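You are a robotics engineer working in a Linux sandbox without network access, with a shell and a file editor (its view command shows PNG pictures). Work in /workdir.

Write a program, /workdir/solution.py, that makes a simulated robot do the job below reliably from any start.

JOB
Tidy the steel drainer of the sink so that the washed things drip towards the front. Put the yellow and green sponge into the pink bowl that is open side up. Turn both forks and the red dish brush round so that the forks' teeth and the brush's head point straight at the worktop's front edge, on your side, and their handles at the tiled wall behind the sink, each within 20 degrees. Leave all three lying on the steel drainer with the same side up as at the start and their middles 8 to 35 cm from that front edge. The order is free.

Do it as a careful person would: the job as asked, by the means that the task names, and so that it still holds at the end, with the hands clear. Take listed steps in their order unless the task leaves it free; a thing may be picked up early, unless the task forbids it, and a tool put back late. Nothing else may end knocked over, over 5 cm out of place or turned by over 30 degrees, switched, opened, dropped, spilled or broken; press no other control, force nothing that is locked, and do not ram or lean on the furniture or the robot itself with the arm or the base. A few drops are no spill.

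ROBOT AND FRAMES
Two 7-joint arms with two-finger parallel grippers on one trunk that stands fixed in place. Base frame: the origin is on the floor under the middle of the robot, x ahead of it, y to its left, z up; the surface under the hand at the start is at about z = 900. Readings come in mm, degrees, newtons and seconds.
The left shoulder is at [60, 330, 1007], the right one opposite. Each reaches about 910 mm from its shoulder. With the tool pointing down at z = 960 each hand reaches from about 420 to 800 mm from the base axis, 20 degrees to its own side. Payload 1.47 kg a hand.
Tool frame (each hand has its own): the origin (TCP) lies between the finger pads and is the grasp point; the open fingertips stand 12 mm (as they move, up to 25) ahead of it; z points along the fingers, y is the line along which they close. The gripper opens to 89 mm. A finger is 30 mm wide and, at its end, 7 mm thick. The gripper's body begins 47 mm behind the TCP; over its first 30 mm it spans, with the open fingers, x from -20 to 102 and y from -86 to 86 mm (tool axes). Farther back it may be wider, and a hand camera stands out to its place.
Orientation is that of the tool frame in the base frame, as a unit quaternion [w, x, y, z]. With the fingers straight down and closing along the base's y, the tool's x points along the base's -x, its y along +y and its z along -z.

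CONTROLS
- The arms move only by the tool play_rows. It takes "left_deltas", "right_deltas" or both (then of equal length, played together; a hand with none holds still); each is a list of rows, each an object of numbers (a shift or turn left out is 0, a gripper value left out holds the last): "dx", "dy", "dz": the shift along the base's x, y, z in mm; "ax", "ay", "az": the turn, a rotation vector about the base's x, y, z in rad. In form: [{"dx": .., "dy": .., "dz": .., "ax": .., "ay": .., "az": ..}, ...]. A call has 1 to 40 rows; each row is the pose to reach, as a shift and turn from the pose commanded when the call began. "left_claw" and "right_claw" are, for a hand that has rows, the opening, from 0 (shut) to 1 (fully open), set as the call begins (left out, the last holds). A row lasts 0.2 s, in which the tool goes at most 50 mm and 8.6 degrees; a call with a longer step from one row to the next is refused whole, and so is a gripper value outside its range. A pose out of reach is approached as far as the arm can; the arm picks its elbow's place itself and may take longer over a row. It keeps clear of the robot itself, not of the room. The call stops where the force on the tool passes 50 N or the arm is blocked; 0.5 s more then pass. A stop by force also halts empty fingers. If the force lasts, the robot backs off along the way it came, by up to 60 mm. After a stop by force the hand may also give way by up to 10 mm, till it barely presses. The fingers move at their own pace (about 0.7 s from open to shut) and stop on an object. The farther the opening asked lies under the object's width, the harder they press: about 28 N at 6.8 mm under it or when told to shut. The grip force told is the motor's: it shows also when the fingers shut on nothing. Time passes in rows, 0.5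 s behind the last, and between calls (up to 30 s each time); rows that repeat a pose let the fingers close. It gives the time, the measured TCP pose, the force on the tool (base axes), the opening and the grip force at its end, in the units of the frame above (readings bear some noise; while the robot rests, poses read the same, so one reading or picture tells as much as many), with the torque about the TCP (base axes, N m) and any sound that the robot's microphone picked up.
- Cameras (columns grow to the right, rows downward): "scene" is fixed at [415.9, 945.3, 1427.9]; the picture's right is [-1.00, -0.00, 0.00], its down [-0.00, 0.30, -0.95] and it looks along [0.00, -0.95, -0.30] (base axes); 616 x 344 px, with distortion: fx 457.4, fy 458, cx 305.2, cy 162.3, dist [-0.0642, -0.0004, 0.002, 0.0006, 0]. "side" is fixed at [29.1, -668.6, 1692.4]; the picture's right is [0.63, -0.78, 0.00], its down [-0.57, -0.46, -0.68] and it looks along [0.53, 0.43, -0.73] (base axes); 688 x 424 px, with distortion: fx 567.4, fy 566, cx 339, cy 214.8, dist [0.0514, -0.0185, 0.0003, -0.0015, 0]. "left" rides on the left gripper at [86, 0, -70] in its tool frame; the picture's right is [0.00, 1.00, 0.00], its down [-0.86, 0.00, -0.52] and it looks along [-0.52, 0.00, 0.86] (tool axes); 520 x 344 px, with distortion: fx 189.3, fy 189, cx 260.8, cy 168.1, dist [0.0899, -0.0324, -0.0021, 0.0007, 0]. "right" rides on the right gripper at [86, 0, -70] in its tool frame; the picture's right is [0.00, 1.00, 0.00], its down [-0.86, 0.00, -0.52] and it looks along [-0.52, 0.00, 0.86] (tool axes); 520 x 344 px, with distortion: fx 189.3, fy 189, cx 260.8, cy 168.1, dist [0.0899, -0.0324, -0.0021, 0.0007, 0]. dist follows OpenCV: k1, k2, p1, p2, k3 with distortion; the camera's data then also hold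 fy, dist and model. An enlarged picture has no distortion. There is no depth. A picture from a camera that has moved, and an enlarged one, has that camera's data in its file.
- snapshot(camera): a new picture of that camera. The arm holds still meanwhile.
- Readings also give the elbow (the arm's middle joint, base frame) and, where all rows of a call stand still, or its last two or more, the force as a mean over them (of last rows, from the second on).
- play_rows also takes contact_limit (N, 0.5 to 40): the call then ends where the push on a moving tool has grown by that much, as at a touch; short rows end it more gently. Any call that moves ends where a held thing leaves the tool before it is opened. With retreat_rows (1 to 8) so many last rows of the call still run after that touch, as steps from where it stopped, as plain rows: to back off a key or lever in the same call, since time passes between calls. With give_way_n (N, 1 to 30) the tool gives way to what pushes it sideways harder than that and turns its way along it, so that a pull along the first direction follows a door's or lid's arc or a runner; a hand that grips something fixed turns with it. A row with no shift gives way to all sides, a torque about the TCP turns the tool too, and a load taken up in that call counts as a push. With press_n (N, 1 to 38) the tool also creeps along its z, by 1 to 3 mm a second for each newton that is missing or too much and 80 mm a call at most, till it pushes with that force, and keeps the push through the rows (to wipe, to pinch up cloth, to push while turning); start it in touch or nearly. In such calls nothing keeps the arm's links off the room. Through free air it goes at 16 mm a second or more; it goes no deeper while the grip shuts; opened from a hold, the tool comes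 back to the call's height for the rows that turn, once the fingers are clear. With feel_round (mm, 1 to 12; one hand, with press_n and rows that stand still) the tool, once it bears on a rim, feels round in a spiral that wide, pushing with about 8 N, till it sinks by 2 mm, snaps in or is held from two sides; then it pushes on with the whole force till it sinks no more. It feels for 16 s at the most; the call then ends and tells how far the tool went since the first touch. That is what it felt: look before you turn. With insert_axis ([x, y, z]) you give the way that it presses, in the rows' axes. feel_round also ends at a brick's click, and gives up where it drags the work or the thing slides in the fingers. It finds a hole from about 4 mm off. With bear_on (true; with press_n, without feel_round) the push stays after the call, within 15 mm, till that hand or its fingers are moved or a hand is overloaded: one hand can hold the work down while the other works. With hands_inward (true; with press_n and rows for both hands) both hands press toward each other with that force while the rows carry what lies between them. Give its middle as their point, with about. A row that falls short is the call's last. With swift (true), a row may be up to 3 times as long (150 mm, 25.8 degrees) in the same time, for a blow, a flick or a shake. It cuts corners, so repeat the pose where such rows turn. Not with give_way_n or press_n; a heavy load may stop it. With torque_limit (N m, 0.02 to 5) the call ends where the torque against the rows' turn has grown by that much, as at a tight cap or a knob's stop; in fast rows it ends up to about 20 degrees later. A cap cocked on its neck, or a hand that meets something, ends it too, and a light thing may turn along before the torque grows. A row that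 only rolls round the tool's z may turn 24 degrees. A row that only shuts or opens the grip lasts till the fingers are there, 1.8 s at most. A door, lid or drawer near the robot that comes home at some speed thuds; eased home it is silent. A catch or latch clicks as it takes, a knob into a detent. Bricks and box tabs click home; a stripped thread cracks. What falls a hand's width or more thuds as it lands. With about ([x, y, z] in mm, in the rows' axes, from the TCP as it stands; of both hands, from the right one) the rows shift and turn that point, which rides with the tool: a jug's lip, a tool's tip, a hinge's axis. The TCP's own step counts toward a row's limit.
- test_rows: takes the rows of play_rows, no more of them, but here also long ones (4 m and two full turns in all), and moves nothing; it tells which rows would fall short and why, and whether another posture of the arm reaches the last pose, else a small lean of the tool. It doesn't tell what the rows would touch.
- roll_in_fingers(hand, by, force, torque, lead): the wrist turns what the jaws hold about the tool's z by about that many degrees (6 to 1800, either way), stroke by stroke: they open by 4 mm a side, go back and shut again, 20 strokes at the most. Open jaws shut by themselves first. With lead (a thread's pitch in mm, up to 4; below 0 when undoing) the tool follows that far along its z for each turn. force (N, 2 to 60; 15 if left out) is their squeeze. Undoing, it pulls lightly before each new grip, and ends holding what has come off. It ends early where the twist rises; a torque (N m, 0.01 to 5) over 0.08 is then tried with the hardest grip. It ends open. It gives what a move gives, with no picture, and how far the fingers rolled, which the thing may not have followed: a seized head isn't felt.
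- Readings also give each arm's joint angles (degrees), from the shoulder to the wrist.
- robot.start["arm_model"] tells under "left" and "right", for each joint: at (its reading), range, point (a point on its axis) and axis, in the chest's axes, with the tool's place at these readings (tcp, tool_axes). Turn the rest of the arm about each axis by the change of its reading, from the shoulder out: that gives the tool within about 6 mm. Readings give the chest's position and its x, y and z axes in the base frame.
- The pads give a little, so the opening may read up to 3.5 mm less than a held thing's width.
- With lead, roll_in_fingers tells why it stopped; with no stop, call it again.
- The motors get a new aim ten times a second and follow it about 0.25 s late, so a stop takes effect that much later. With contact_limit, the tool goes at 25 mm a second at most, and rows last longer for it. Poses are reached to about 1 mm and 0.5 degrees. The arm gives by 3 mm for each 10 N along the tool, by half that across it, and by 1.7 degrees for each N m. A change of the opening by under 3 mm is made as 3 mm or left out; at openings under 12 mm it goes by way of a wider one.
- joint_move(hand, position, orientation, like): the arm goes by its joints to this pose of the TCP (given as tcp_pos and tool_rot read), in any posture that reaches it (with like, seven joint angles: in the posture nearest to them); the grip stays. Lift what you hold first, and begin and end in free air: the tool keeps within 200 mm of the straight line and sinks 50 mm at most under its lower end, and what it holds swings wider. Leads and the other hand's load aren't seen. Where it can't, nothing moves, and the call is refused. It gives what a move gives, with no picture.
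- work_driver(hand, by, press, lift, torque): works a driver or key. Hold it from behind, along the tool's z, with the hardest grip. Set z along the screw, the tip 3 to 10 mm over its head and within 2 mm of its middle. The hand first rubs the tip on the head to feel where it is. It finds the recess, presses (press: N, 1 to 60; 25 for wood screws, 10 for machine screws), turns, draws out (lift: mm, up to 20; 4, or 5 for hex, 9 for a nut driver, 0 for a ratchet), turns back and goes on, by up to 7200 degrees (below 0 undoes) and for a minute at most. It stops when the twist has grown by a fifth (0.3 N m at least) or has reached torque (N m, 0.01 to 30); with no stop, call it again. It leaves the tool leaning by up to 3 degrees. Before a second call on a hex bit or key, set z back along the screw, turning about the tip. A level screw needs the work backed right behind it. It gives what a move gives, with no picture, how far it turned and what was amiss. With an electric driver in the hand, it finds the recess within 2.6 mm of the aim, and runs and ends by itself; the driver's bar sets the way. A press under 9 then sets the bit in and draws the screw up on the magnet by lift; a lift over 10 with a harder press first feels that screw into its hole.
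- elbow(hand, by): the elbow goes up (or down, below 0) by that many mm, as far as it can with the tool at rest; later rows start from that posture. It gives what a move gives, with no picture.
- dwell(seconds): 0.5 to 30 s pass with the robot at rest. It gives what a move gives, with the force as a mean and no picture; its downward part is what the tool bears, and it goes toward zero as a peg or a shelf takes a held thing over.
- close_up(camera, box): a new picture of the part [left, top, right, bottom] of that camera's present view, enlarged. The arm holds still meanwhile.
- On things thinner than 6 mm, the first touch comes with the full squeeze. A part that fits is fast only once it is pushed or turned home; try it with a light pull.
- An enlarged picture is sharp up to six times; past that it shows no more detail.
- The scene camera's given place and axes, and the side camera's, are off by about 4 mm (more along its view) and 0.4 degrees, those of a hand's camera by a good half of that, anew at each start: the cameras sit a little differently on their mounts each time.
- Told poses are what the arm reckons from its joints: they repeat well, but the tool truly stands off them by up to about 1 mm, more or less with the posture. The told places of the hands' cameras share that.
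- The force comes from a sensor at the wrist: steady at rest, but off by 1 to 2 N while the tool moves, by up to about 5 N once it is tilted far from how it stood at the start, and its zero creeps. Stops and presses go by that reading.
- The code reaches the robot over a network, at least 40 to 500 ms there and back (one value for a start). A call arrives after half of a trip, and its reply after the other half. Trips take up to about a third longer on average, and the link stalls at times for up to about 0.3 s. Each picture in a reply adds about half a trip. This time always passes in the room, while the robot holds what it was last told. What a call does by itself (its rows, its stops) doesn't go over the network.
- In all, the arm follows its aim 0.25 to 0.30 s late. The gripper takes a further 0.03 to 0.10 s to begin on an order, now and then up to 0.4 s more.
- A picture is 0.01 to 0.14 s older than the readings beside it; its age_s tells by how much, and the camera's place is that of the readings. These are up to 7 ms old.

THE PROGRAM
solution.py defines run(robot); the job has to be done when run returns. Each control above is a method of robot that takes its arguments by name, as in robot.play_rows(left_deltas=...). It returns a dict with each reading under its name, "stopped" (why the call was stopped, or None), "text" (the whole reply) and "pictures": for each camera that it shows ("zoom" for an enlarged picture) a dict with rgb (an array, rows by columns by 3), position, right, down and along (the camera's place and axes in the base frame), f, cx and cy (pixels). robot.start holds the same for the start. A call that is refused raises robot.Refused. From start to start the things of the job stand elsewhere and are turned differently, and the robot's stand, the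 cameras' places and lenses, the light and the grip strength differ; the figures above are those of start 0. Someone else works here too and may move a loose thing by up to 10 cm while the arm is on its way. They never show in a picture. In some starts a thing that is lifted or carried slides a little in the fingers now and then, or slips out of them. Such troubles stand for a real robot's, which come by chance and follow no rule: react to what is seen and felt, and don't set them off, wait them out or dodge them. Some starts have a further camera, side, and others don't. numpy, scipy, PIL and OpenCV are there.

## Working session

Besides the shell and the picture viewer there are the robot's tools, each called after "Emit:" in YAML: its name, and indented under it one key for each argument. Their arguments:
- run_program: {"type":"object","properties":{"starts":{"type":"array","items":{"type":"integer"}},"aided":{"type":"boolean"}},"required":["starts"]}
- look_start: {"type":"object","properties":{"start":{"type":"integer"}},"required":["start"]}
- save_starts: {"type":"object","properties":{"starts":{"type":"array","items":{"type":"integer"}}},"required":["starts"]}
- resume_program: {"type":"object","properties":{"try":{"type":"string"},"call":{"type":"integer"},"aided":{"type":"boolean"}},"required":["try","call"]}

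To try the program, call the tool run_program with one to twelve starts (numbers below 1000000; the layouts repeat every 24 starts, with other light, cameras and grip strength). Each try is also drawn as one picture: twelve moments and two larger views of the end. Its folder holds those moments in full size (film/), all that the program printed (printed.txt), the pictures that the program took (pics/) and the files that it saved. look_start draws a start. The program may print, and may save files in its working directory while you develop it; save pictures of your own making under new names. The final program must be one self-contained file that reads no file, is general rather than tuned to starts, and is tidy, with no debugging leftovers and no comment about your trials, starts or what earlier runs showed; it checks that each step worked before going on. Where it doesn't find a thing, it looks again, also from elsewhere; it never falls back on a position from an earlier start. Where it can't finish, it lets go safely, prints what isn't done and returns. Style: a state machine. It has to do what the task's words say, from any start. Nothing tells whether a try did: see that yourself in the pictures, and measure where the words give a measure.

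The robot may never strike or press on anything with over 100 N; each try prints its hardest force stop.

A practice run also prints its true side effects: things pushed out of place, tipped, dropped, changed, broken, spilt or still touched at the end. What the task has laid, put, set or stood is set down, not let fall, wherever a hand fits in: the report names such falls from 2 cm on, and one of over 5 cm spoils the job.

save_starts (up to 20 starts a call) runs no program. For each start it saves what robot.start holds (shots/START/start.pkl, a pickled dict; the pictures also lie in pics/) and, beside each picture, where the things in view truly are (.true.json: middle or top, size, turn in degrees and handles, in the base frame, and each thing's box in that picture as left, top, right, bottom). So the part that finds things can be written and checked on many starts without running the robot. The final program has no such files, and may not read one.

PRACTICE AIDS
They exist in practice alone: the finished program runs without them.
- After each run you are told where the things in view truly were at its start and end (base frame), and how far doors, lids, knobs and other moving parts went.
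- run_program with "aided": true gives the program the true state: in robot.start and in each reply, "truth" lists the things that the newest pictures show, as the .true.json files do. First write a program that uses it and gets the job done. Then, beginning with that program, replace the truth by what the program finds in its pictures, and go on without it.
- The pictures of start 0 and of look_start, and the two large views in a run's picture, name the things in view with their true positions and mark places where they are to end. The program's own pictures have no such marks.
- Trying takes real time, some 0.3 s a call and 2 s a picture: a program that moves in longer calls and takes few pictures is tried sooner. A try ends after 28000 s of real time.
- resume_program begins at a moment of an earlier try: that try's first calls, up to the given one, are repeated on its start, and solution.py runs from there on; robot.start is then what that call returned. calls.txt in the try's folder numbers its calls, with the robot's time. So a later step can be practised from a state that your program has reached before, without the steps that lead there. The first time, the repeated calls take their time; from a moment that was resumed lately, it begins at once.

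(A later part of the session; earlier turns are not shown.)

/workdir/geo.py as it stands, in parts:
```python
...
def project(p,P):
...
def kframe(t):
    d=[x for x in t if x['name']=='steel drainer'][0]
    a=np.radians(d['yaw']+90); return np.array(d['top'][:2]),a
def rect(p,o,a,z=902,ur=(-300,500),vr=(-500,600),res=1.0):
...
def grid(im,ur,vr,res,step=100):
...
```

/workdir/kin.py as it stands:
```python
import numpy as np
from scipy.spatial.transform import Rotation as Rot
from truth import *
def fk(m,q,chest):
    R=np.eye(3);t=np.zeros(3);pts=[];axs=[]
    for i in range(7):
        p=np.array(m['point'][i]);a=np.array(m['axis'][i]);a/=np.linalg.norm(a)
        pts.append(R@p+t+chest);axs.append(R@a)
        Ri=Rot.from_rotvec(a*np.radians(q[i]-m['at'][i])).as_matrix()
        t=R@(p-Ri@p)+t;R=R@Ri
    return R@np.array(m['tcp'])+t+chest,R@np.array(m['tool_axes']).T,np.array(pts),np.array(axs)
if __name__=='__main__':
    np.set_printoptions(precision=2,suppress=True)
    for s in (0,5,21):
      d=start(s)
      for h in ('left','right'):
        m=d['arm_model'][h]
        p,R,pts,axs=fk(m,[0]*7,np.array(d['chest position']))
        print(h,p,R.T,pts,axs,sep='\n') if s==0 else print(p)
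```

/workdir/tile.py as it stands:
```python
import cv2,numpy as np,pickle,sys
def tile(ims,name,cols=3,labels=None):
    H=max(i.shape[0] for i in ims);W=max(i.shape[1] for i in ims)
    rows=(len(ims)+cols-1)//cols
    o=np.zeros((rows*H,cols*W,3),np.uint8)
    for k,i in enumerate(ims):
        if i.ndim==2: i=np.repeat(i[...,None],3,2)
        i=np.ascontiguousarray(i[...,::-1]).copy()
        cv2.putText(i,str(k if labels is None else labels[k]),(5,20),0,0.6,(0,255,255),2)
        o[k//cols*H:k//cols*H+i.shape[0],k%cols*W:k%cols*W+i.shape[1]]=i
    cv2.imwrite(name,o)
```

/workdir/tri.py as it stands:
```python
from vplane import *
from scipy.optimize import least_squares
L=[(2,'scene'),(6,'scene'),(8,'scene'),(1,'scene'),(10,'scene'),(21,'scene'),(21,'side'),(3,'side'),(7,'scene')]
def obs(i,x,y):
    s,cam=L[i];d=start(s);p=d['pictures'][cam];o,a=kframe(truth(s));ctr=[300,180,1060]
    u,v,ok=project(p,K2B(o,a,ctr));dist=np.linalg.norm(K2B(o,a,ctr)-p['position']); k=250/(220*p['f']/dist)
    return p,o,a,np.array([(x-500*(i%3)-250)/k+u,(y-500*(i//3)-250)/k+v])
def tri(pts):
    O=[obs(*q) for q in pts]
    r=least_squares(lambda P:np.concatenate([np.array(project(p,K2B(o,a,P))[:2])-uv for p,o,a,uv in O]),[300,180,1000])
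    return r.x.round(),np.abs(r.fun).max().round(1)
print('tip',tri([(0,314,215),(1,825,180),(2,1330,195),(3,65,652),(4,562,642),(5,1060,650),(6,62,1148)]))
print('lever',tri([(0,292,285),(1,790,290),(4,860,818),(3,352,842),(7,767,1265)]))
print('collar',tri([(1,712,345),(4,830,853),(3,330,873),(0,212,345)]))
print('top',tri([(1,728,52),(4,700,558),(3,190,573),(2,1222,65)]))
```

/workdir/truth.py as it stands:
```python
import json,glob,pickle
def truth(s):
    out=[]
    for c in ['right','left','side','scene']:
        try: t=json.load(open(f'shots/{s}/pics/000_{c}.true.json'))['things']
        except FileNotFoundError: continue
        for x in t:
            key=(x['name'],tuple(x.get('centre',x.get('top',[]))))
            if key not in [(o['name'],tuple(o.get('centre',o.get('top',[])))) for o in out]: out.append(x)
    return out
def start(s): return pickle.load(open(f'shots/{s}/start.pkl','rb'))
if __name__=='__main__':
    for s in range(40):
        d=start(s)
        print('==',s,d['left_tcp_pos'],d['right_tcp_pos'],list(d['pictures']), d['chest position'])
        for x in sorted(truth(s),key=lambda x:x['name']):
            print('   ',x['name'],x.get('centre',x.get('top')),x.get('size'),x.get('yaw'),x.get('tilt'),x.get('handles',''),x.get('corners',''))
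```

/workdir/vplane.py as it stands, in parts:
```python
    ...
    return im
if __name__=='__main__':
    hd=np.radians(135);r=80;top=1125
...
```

View /workdir/view/a.png

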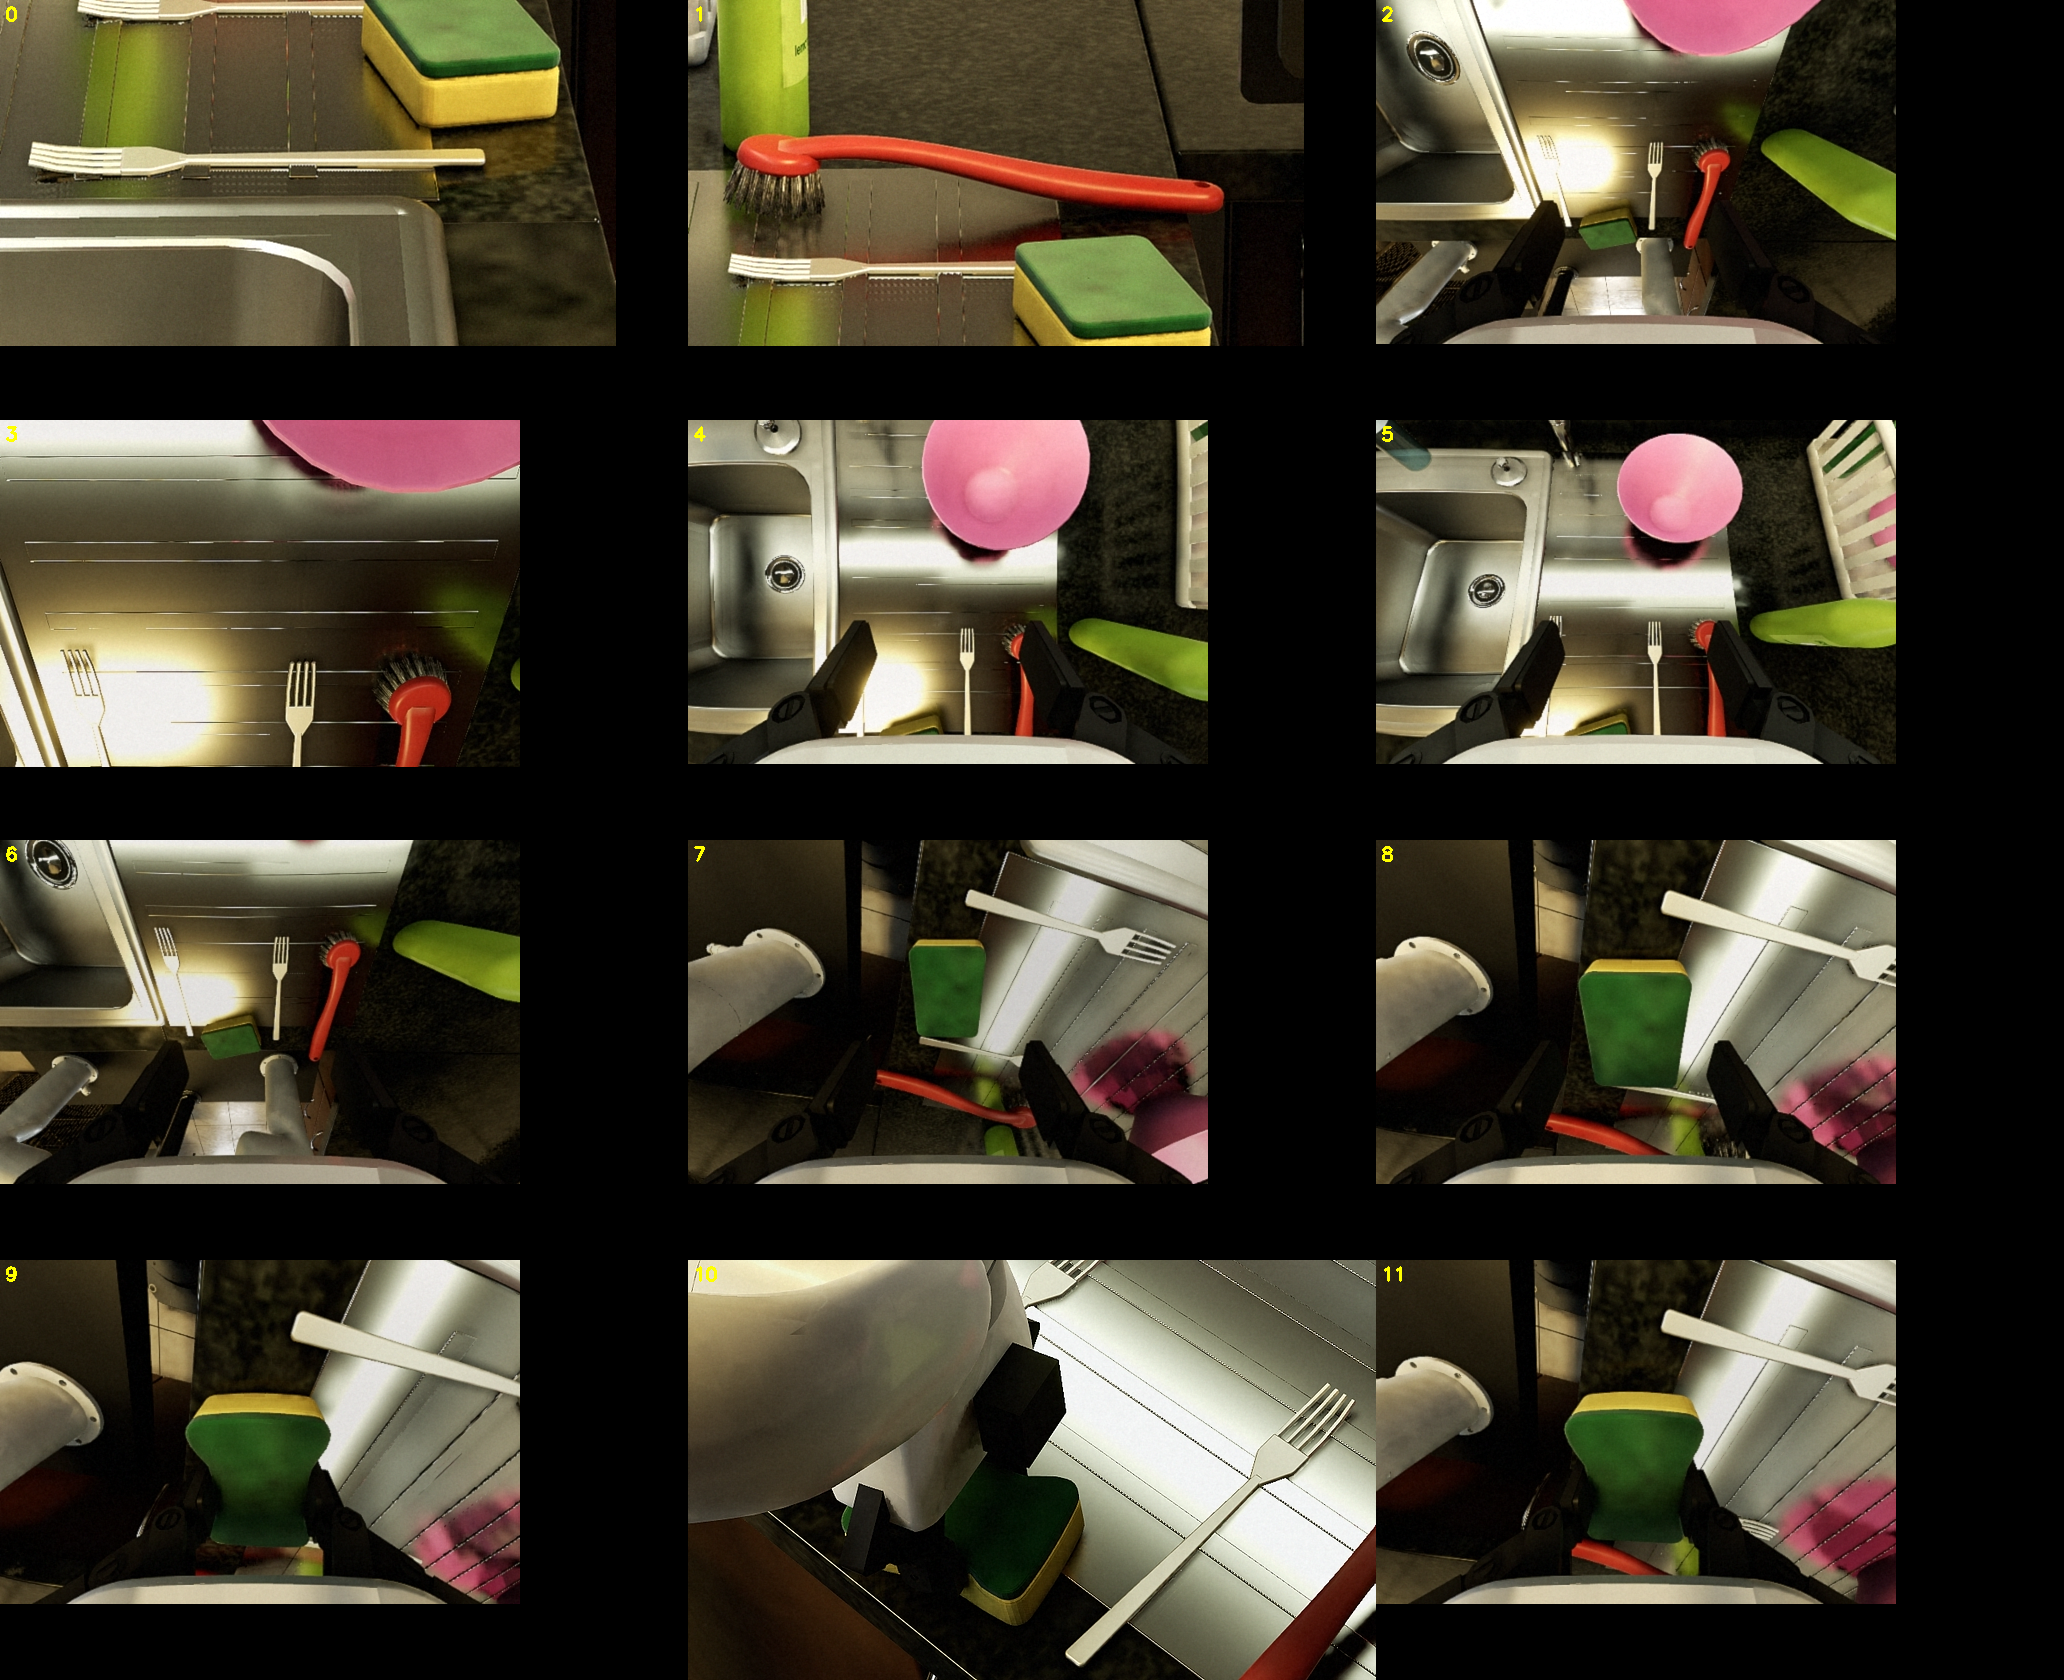

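View /workdir/view/b.png

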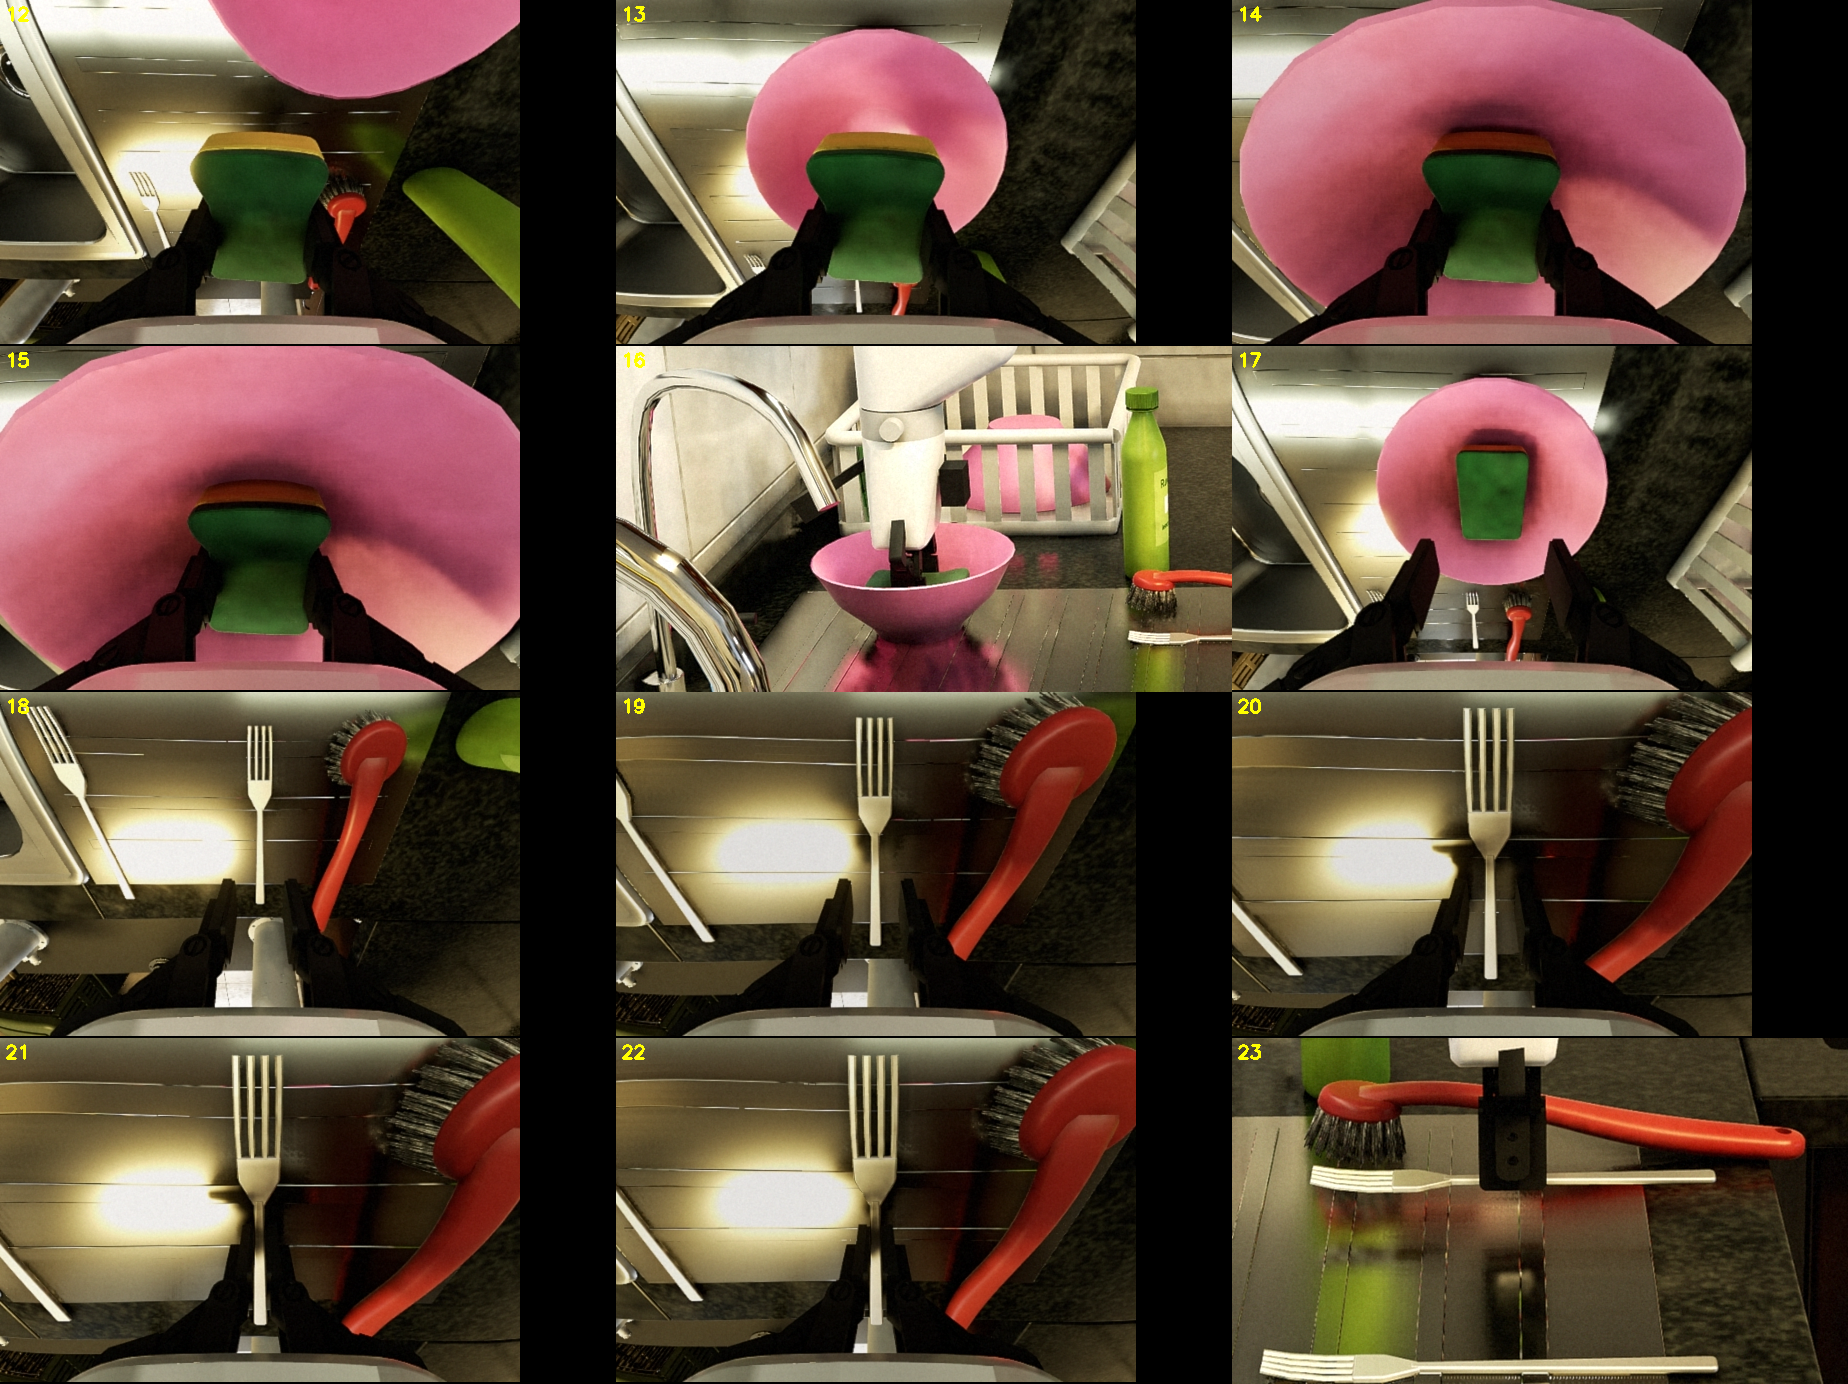

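View /workdir/view/c.png

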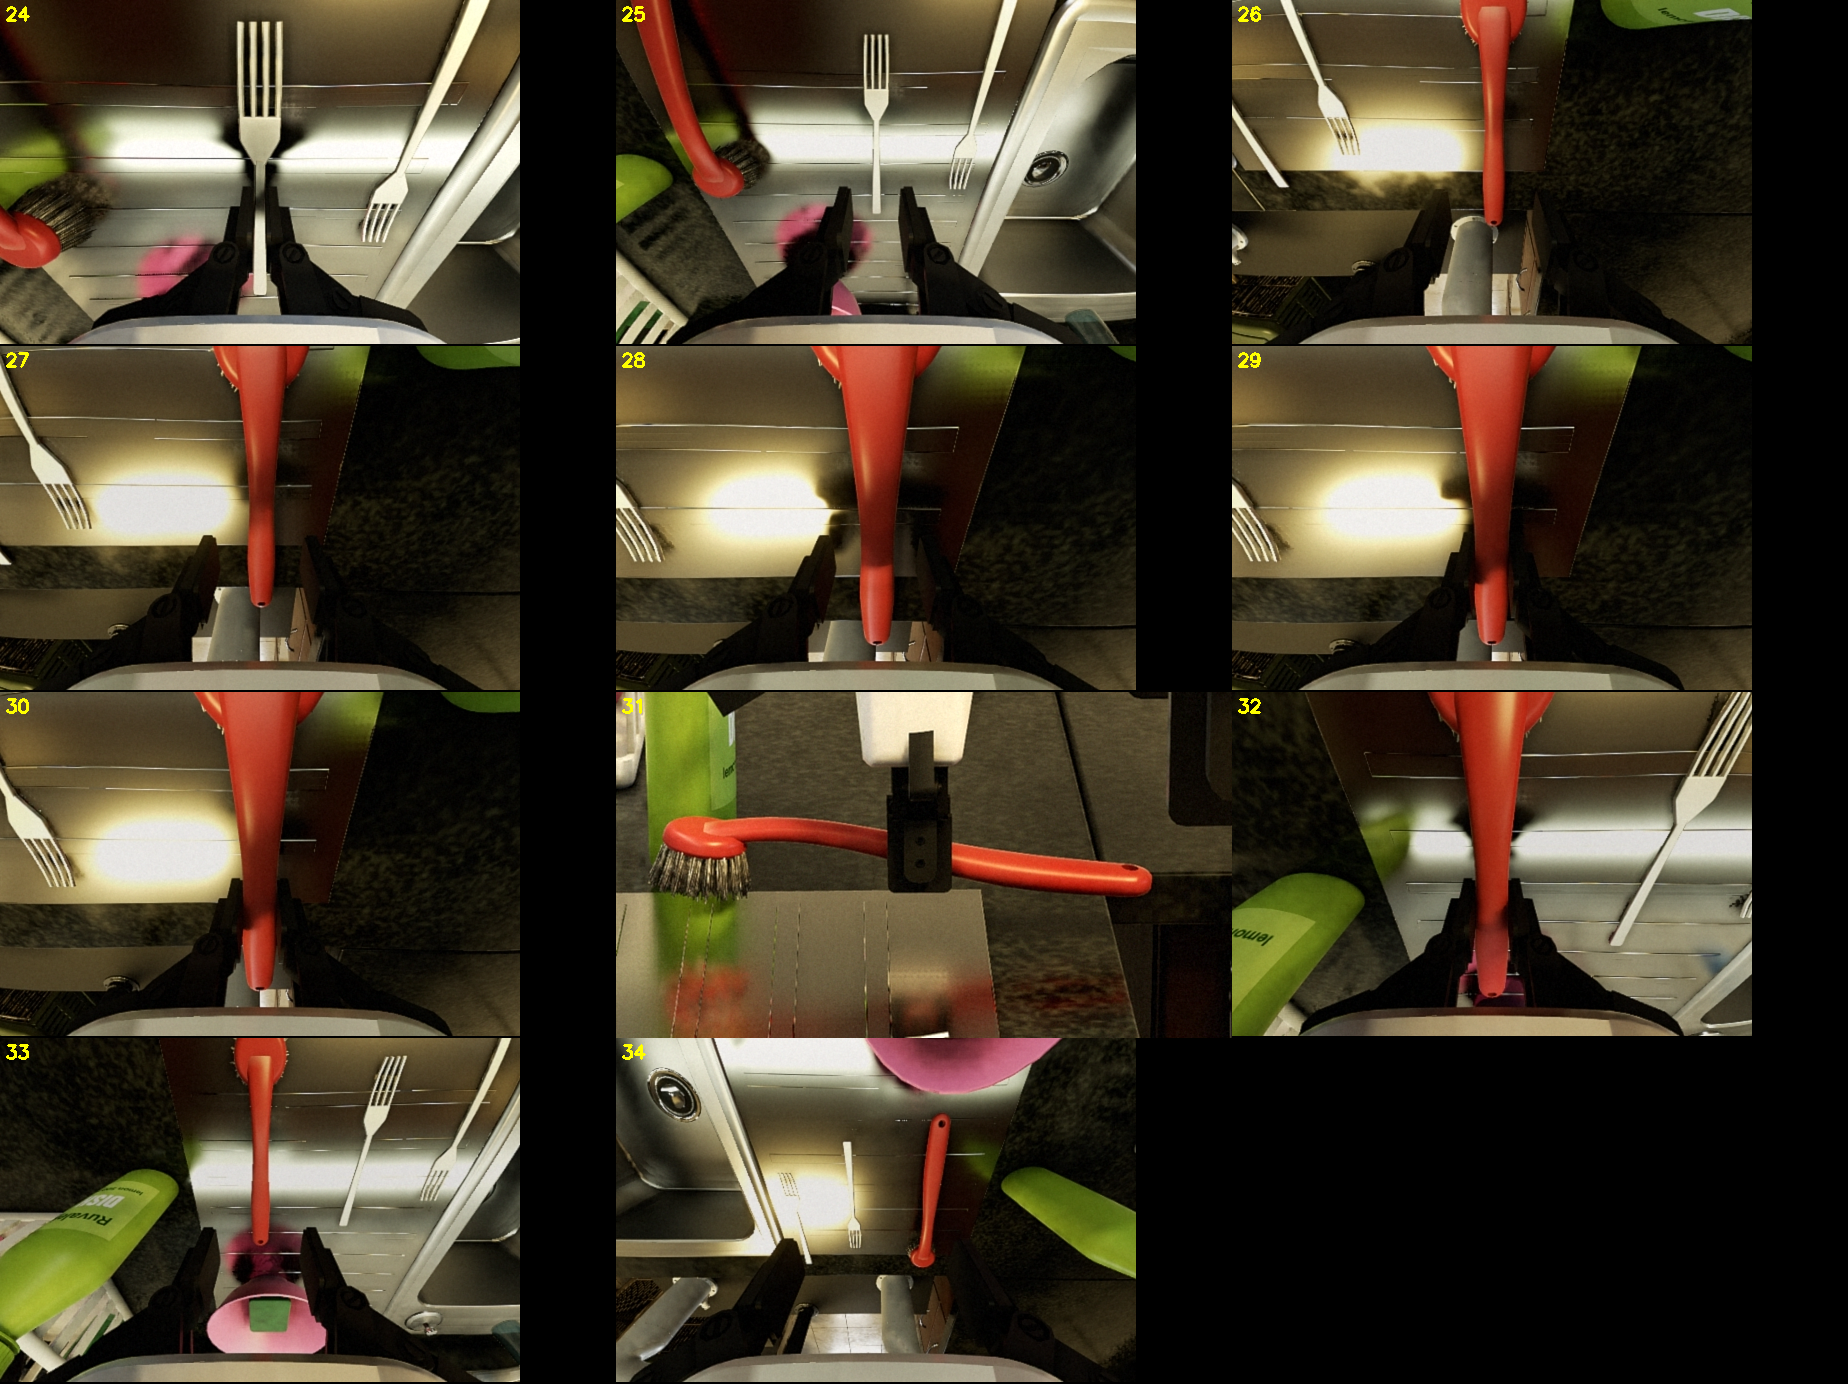

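```bash
cd /workdir; cat > edges.py <<'E'
from geo import *
ur=(-260,420);vr=(-400,1000);res=2.0
G=0;N=0
for s in range(40):
    d=start(s); o,a=kframe(truth(s))
    for c in ['left','right','side','scene']:
        im,ok=rect(d['pictures'][c],o,a,903,ur,vr,res)
        L=cv2.GaussianBlur(np.log(im.astype(np.float32).mean(2)+15),(0,0),1.0)
        gu=-cv2.Sobel(L,cv2.CV_32F,0,1)/8; gv=-cv2.Sobel(L,cv2.CV_32F,1,0)/8
        m=np.hypot(gu,gv)+0.04
        ok=cv2.erode(ok.astype(np.uint8),np.ones((7,7)))
        w=1 if c in('left','right') else 0.3
        G=G+w*np.stack([gu/m,gv/m],-1)*ok[...,None];N=N+w*ok
G/=N[...,None]+1
o=np.vstack([grid(np.repeat(np.clip(128+200*G[...,k],0,255).astype(np.uint8)[...,None],3,2),ur,vr,res) for k in (0,1)])
cv2.imwrite('view/a.png',o)
us=np.arange(ur[1],ur[0],-res); vs=np.arange(vr[1],vr[0],-res)
from scipy.signal import find_peaks
def pk(p,x): 
    i,_=find_peaks(np.abs(p),height=0.15); return [(x[k],round(float(p[k]),2)) for k in i]
for v0,v1 in [(-160,160),(250,530),(640,850),(-400,-220)]: print('u edges',v0,v1,pk(G[:,(vs>v0)&(vs<v1),0].mean(1),us))
for u0,u1 in [(-140,0),(0,220),(270,340)]: print('v edges',u0,u1,pk(G[(us>u0)&(us<u1),:,1].mean(0),vs))
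E
python3 edges.py | sed 's/np.float64//g'
```

```text
u edges -160 160 [((316.0), -0.17), ((-98.0), 0.18), ((-114.0), 0.17), ((-124.0), 0.18), ((-152.0), 0.37), ((-210.0), -0.19), ((-218.0), 0.18)]
u edges 250 530 [((362.0), -0.52), ((312.0), -0.16), ((268.0), -0.29), ((254.0), 0.44), ((-114.0), -0.43), ((-150.0), 0.74), ((-212.0), -0.47), ((-232.0), -0.15)]
u edges 640 850 [((360.0), -0.31), ((266.0), -0.2), ((252.0), 0.48), ((-112.0), -0.45), ((-146.0), 0.44)]
u edges -400 -220 [((-100.0), 0.16), ((-214.0), 0.22)]
v edges -140 0 [((698.0), 0.17), ((686.0), 0.18), ((630.0), -0.17), ((596.0), -0.23), ((566.0), 0.41), ((430.0), -0.17), ((424.0), -0.18), ((210.0), -0.36), ((174.0), 0.48), ((-34.0), 0.16), ((-86.0), 0.2), ((-170.0), 0.51)]
v edges 0 220 [((996.0), -0.19), ((946.0), 0.17), ((594.0), -0.47), ((568.0), 0.5), ((208.0), -0.6), ((172.0), 0.45), ((-170.0), 0.5), ((-318.0), 0.16), ((-344.0), -0.27)]
v edges 270 340 [((988.0), -0.47), ((926.0), -0.27), ((874.0), -0.21), ((694.0), 0.16), ((284.0), 0.18), ((214.0), -0.16), ((172.0), 0.3), ((-326.0), 0.17), ((-344.0), -0.33)]
```

View /workdir/view/a.png

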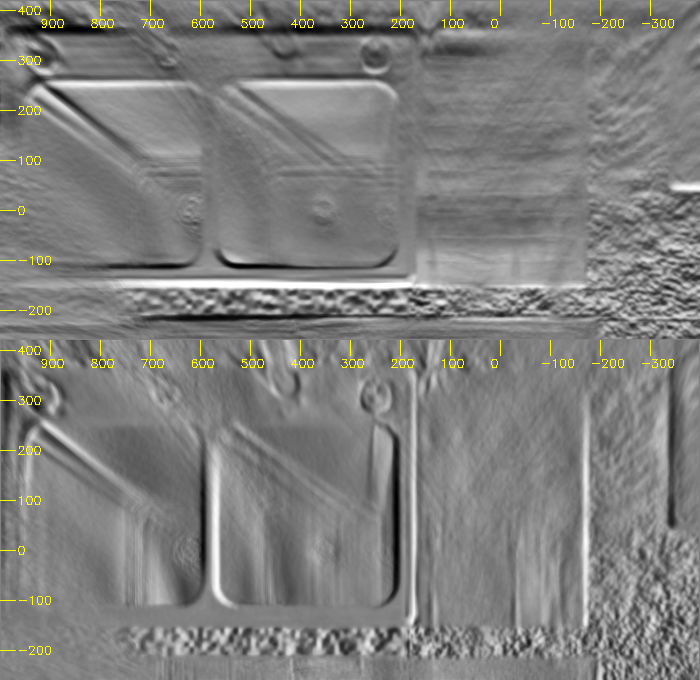

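```bash
cd /workdir; cat > meas.py <<'E'
from geo import *
import pickle
from tile import tile
def plane(p,o,ex,ey,xr,yr,res,step=20):
    xs=np.arange(*xr,res);ys=np.arange(yr[1],yr[0],-res)
    X,Y=np.meshgrid(xs,ys)
    P=np.array(o)+X[...,None]*np.array(ex)+Y[...,None]*np.array(ey)
    u,v,ok=project(p,P)
    im=cv2.remap(np.ascontiguousarray(p['rgb']),u.astype(np.float32),v.astype(np.float32),cv2.INTER_CUBIC);im[~ok]=0
    for x in range(-400,400,step):
        c=int((x-xr[0])/res);cv2.line(im,(c,0),(c,8),(0,255,255),1);cv2.putText(im,str(x),(c-10,20),0,0.35,(0,255,255),1)
    for y in range(-400,400,step//2):
        r=int((yr[1]-y)/res);cv2.line(im,(0,r),(8,r),(0,255,255),1);cv2.putText(im,str(y),(10,r+4),0,0.35,(0,255,255),1)
    return im
if __name__=='__main__':
    A=pickle.load(open('runs/004_start0/pics.pkl','rb'));B=pickle.load(open('runs/005_start0/pics.pkl','rb'))
    ims=[plane(B[1],[394,-380,900],[1,0,0],[0,0,1],(-150,150),(-10,60),.3),
    plane(A[1],[394,-380,925],[1,0,0],[0,1,0],(-150,150),(-35,35),.3),
    plane(B[18],[415,-300,906],[1,0,0],[0,1,0],(-150,150),(-25,25),.3),
    plane(B[20],[415,-300,906],[1,0,0],[0,1,0],(-150,150),(-25,25),.3)]
    cv2.imwrite('view/a.png',np.vstack(ims)[...,::-1])
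    print(B[16]['tcp'])
    a=plane(B[16],B[16]['tcp'],[-1,0,0],[0,0,1],(-300,300),(-60,230),.7,40)
    cv2.imwrite('view/b.png',a[...,::-1])
E
python3 meas.py
```

```text
[ 715.2 -334.3  948.8]
```

View /workdir/view/a.png

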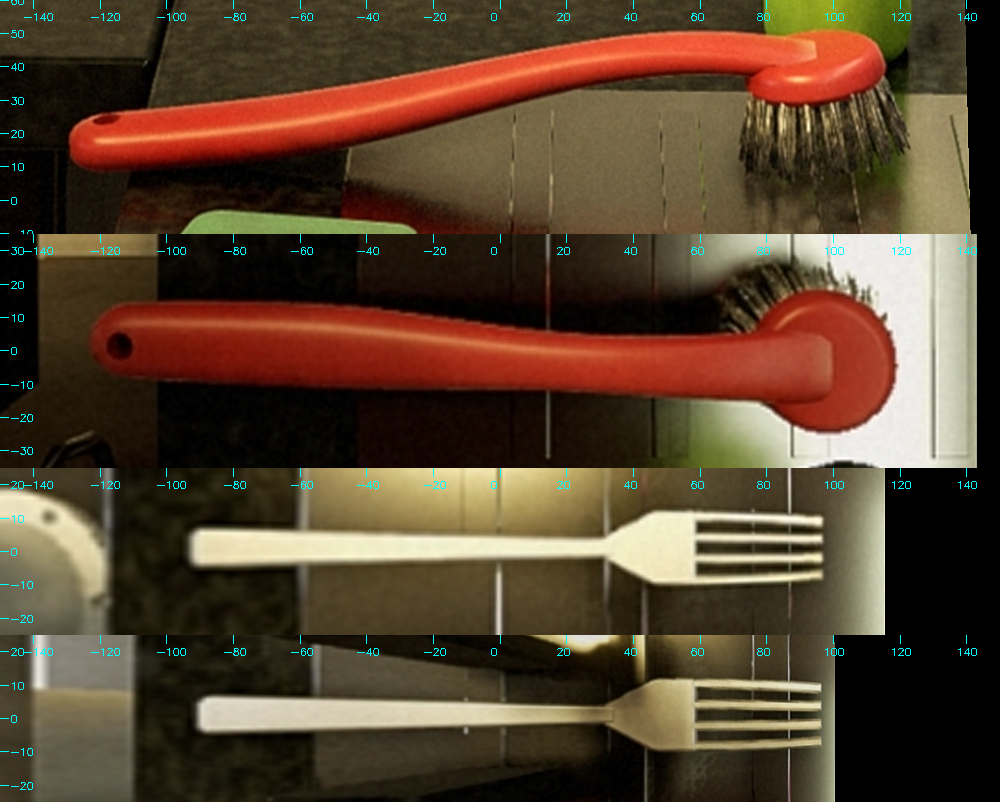

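View /workdir/view/b.png

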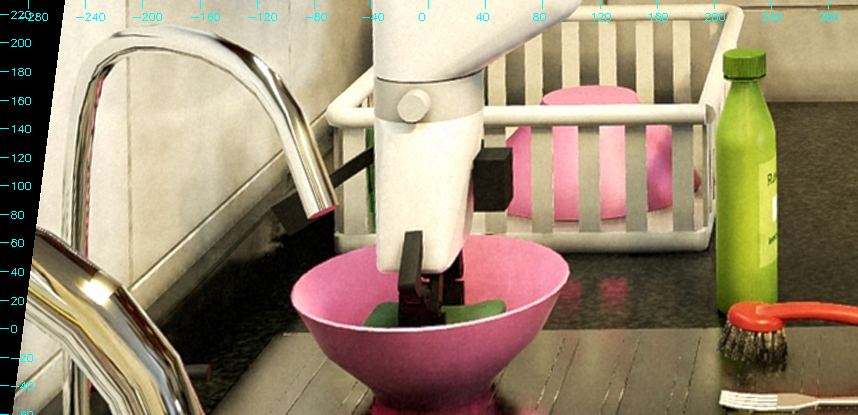

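```bash
cd /workdir; cat >> tri.py <<'E'
print('tile',tri([(4,720,541),(5,1208,541),(3,268,558),(8,1185,1040)]))
E
python3 tri.py | tail -1; cat > col.py <<'E'
from geo import *
import colorsys
def P(c,yaw,pts):
    a=np.radians(yaw);pts=np.array(pts,float)
    return np.stack([c[0]+np.cos(a)*pts[:,0]-np.sin(a)*pts[:,1],c[1]+np.sin(a)*pts[:,0]+np.cos(a)*pts[:,1],pts[:,2]],-1)
R={}
for s in range(40):
    d=start(s);T=truth(s)
    for cam in ('right','left'):
        p=d['pictures'][cam];hsv=cv2.cvtColor(cv2.blur(p['rgb'],(3,3)).astype(np.float32)/255,cv2.COLOR_RGB2HSV)
        for t in T:
            n=t['name'];c=t.get('centre')
            if n=='dish brush': pts=P(c,t['yaw'],[(-90,0,914),(-60,0,918),(-20,0,926),(20,0,934),(60,0,938),(100,0,938)])
            elif n=='sponge': pts=P(c,0,[(0,0,932),(15,0,932),(-15,0,932),(0,15,932),(0,-15,932)])
            elif n=='mixing bowl': pts=P(c,0,[(0,0,980),(50,0,980),(-50,0,980),(0,50,980),(0,-50,980)])
            elif n=='dish soap bottle': pts=P(c,0,[(0,0,915),(0,0,1020),(0,0,1050),(0,0,1085)])
            else: continue
            u,v,ok=project(p,pts)
            x=hsv[v[ok].round().astype(int),u[ok].round().astype(int)]
            x=x[x[:,2]>0.17]
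            if len(x)>2: R.setdefault(n,[]).append(np.median(np.c_[(x[:,0]+90)%360-90,x[:,1:]],0))
np.set_printoptions(precision=2,suppress=True)
for n,x in R.items(): print(n,len(x));print(np.percentile(np.array(x),[0,5,25,50,75,95,100],axis=0).T)
E
python3 col.py
python3 -c "
from geo import *
from kin import fk
from tile import tile
ims=[]
for s,cam in [(11,'side'),(5,'side'),(7,'side'),(24,'side')]:
    d=start(s);p=d['pictures'][cam];im=np.ascontiguousarray(p['rgb']).copy()
    for h in ('left','right'):
        m=d['arm_model'][h];tcp,R,pts,ax=fk(m,m['at'],np.array(d['chest position']))
        f=ax[4]*np.sign(ax[4]@(pts[5]-pts[3]))
        for c,r in [(pts[5],55),(pts[5]-80*f,55),(pts[5]-160*f,55),(pts[5]-240*f,55),(tcp-235*R[:,2],42),(pts[5]+60*ax[5],5)]:
            u,v,ok=project(p,c);z=(c-p['position'])@p['along']
            cv2.circle(im,(int(u),int(v)),int(r*p['f']/z),(255,0,0),1)
    ims.append(im)
tile(ims,'view/a.png',2)
"
```

```text
tile (array([ 382.,  285., 1230.]), np.float64(5.5))
sponge 75
[[ 45.88  99.8  103.18 105.   107.05 109.64 115.2 ]
 [  0.35   0.51   0.59   0.63   0.66   0.68   0.71]
 [  0.19   0.3    0.34   0.39   0.42   0.49   0.54]]
mixing bowl 54
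[[-27.17 -24.81 -16.45 -12.61  -9.4    2.25  47.37]
 [  0.07   0.17   0.23   0.29   0.32   0.35   0.37]
 [  0.19   0.68   0.92   0.99   1.     1.     1.  ]]
dish brush 78
[[ 5.57  7.68  8.91  9.92 10.48 11.58 12.46]
 [ 0.62  0.68  0.72  0.74  0.77  0.81  0.83]
 [ 0.52  0.59  0.75  0.81  0.87  0.96  1.  ]]
dish soap bottle 40
[[65.14 65.48 68.92 69.84 72.67 76.62 84.17]
 [ 0.59  0.63  0.66  0.69  0.73  0.76  0.77]
 [ 0.41  0.58  0.65  0.7   0.78  0.89  0.99]]
```

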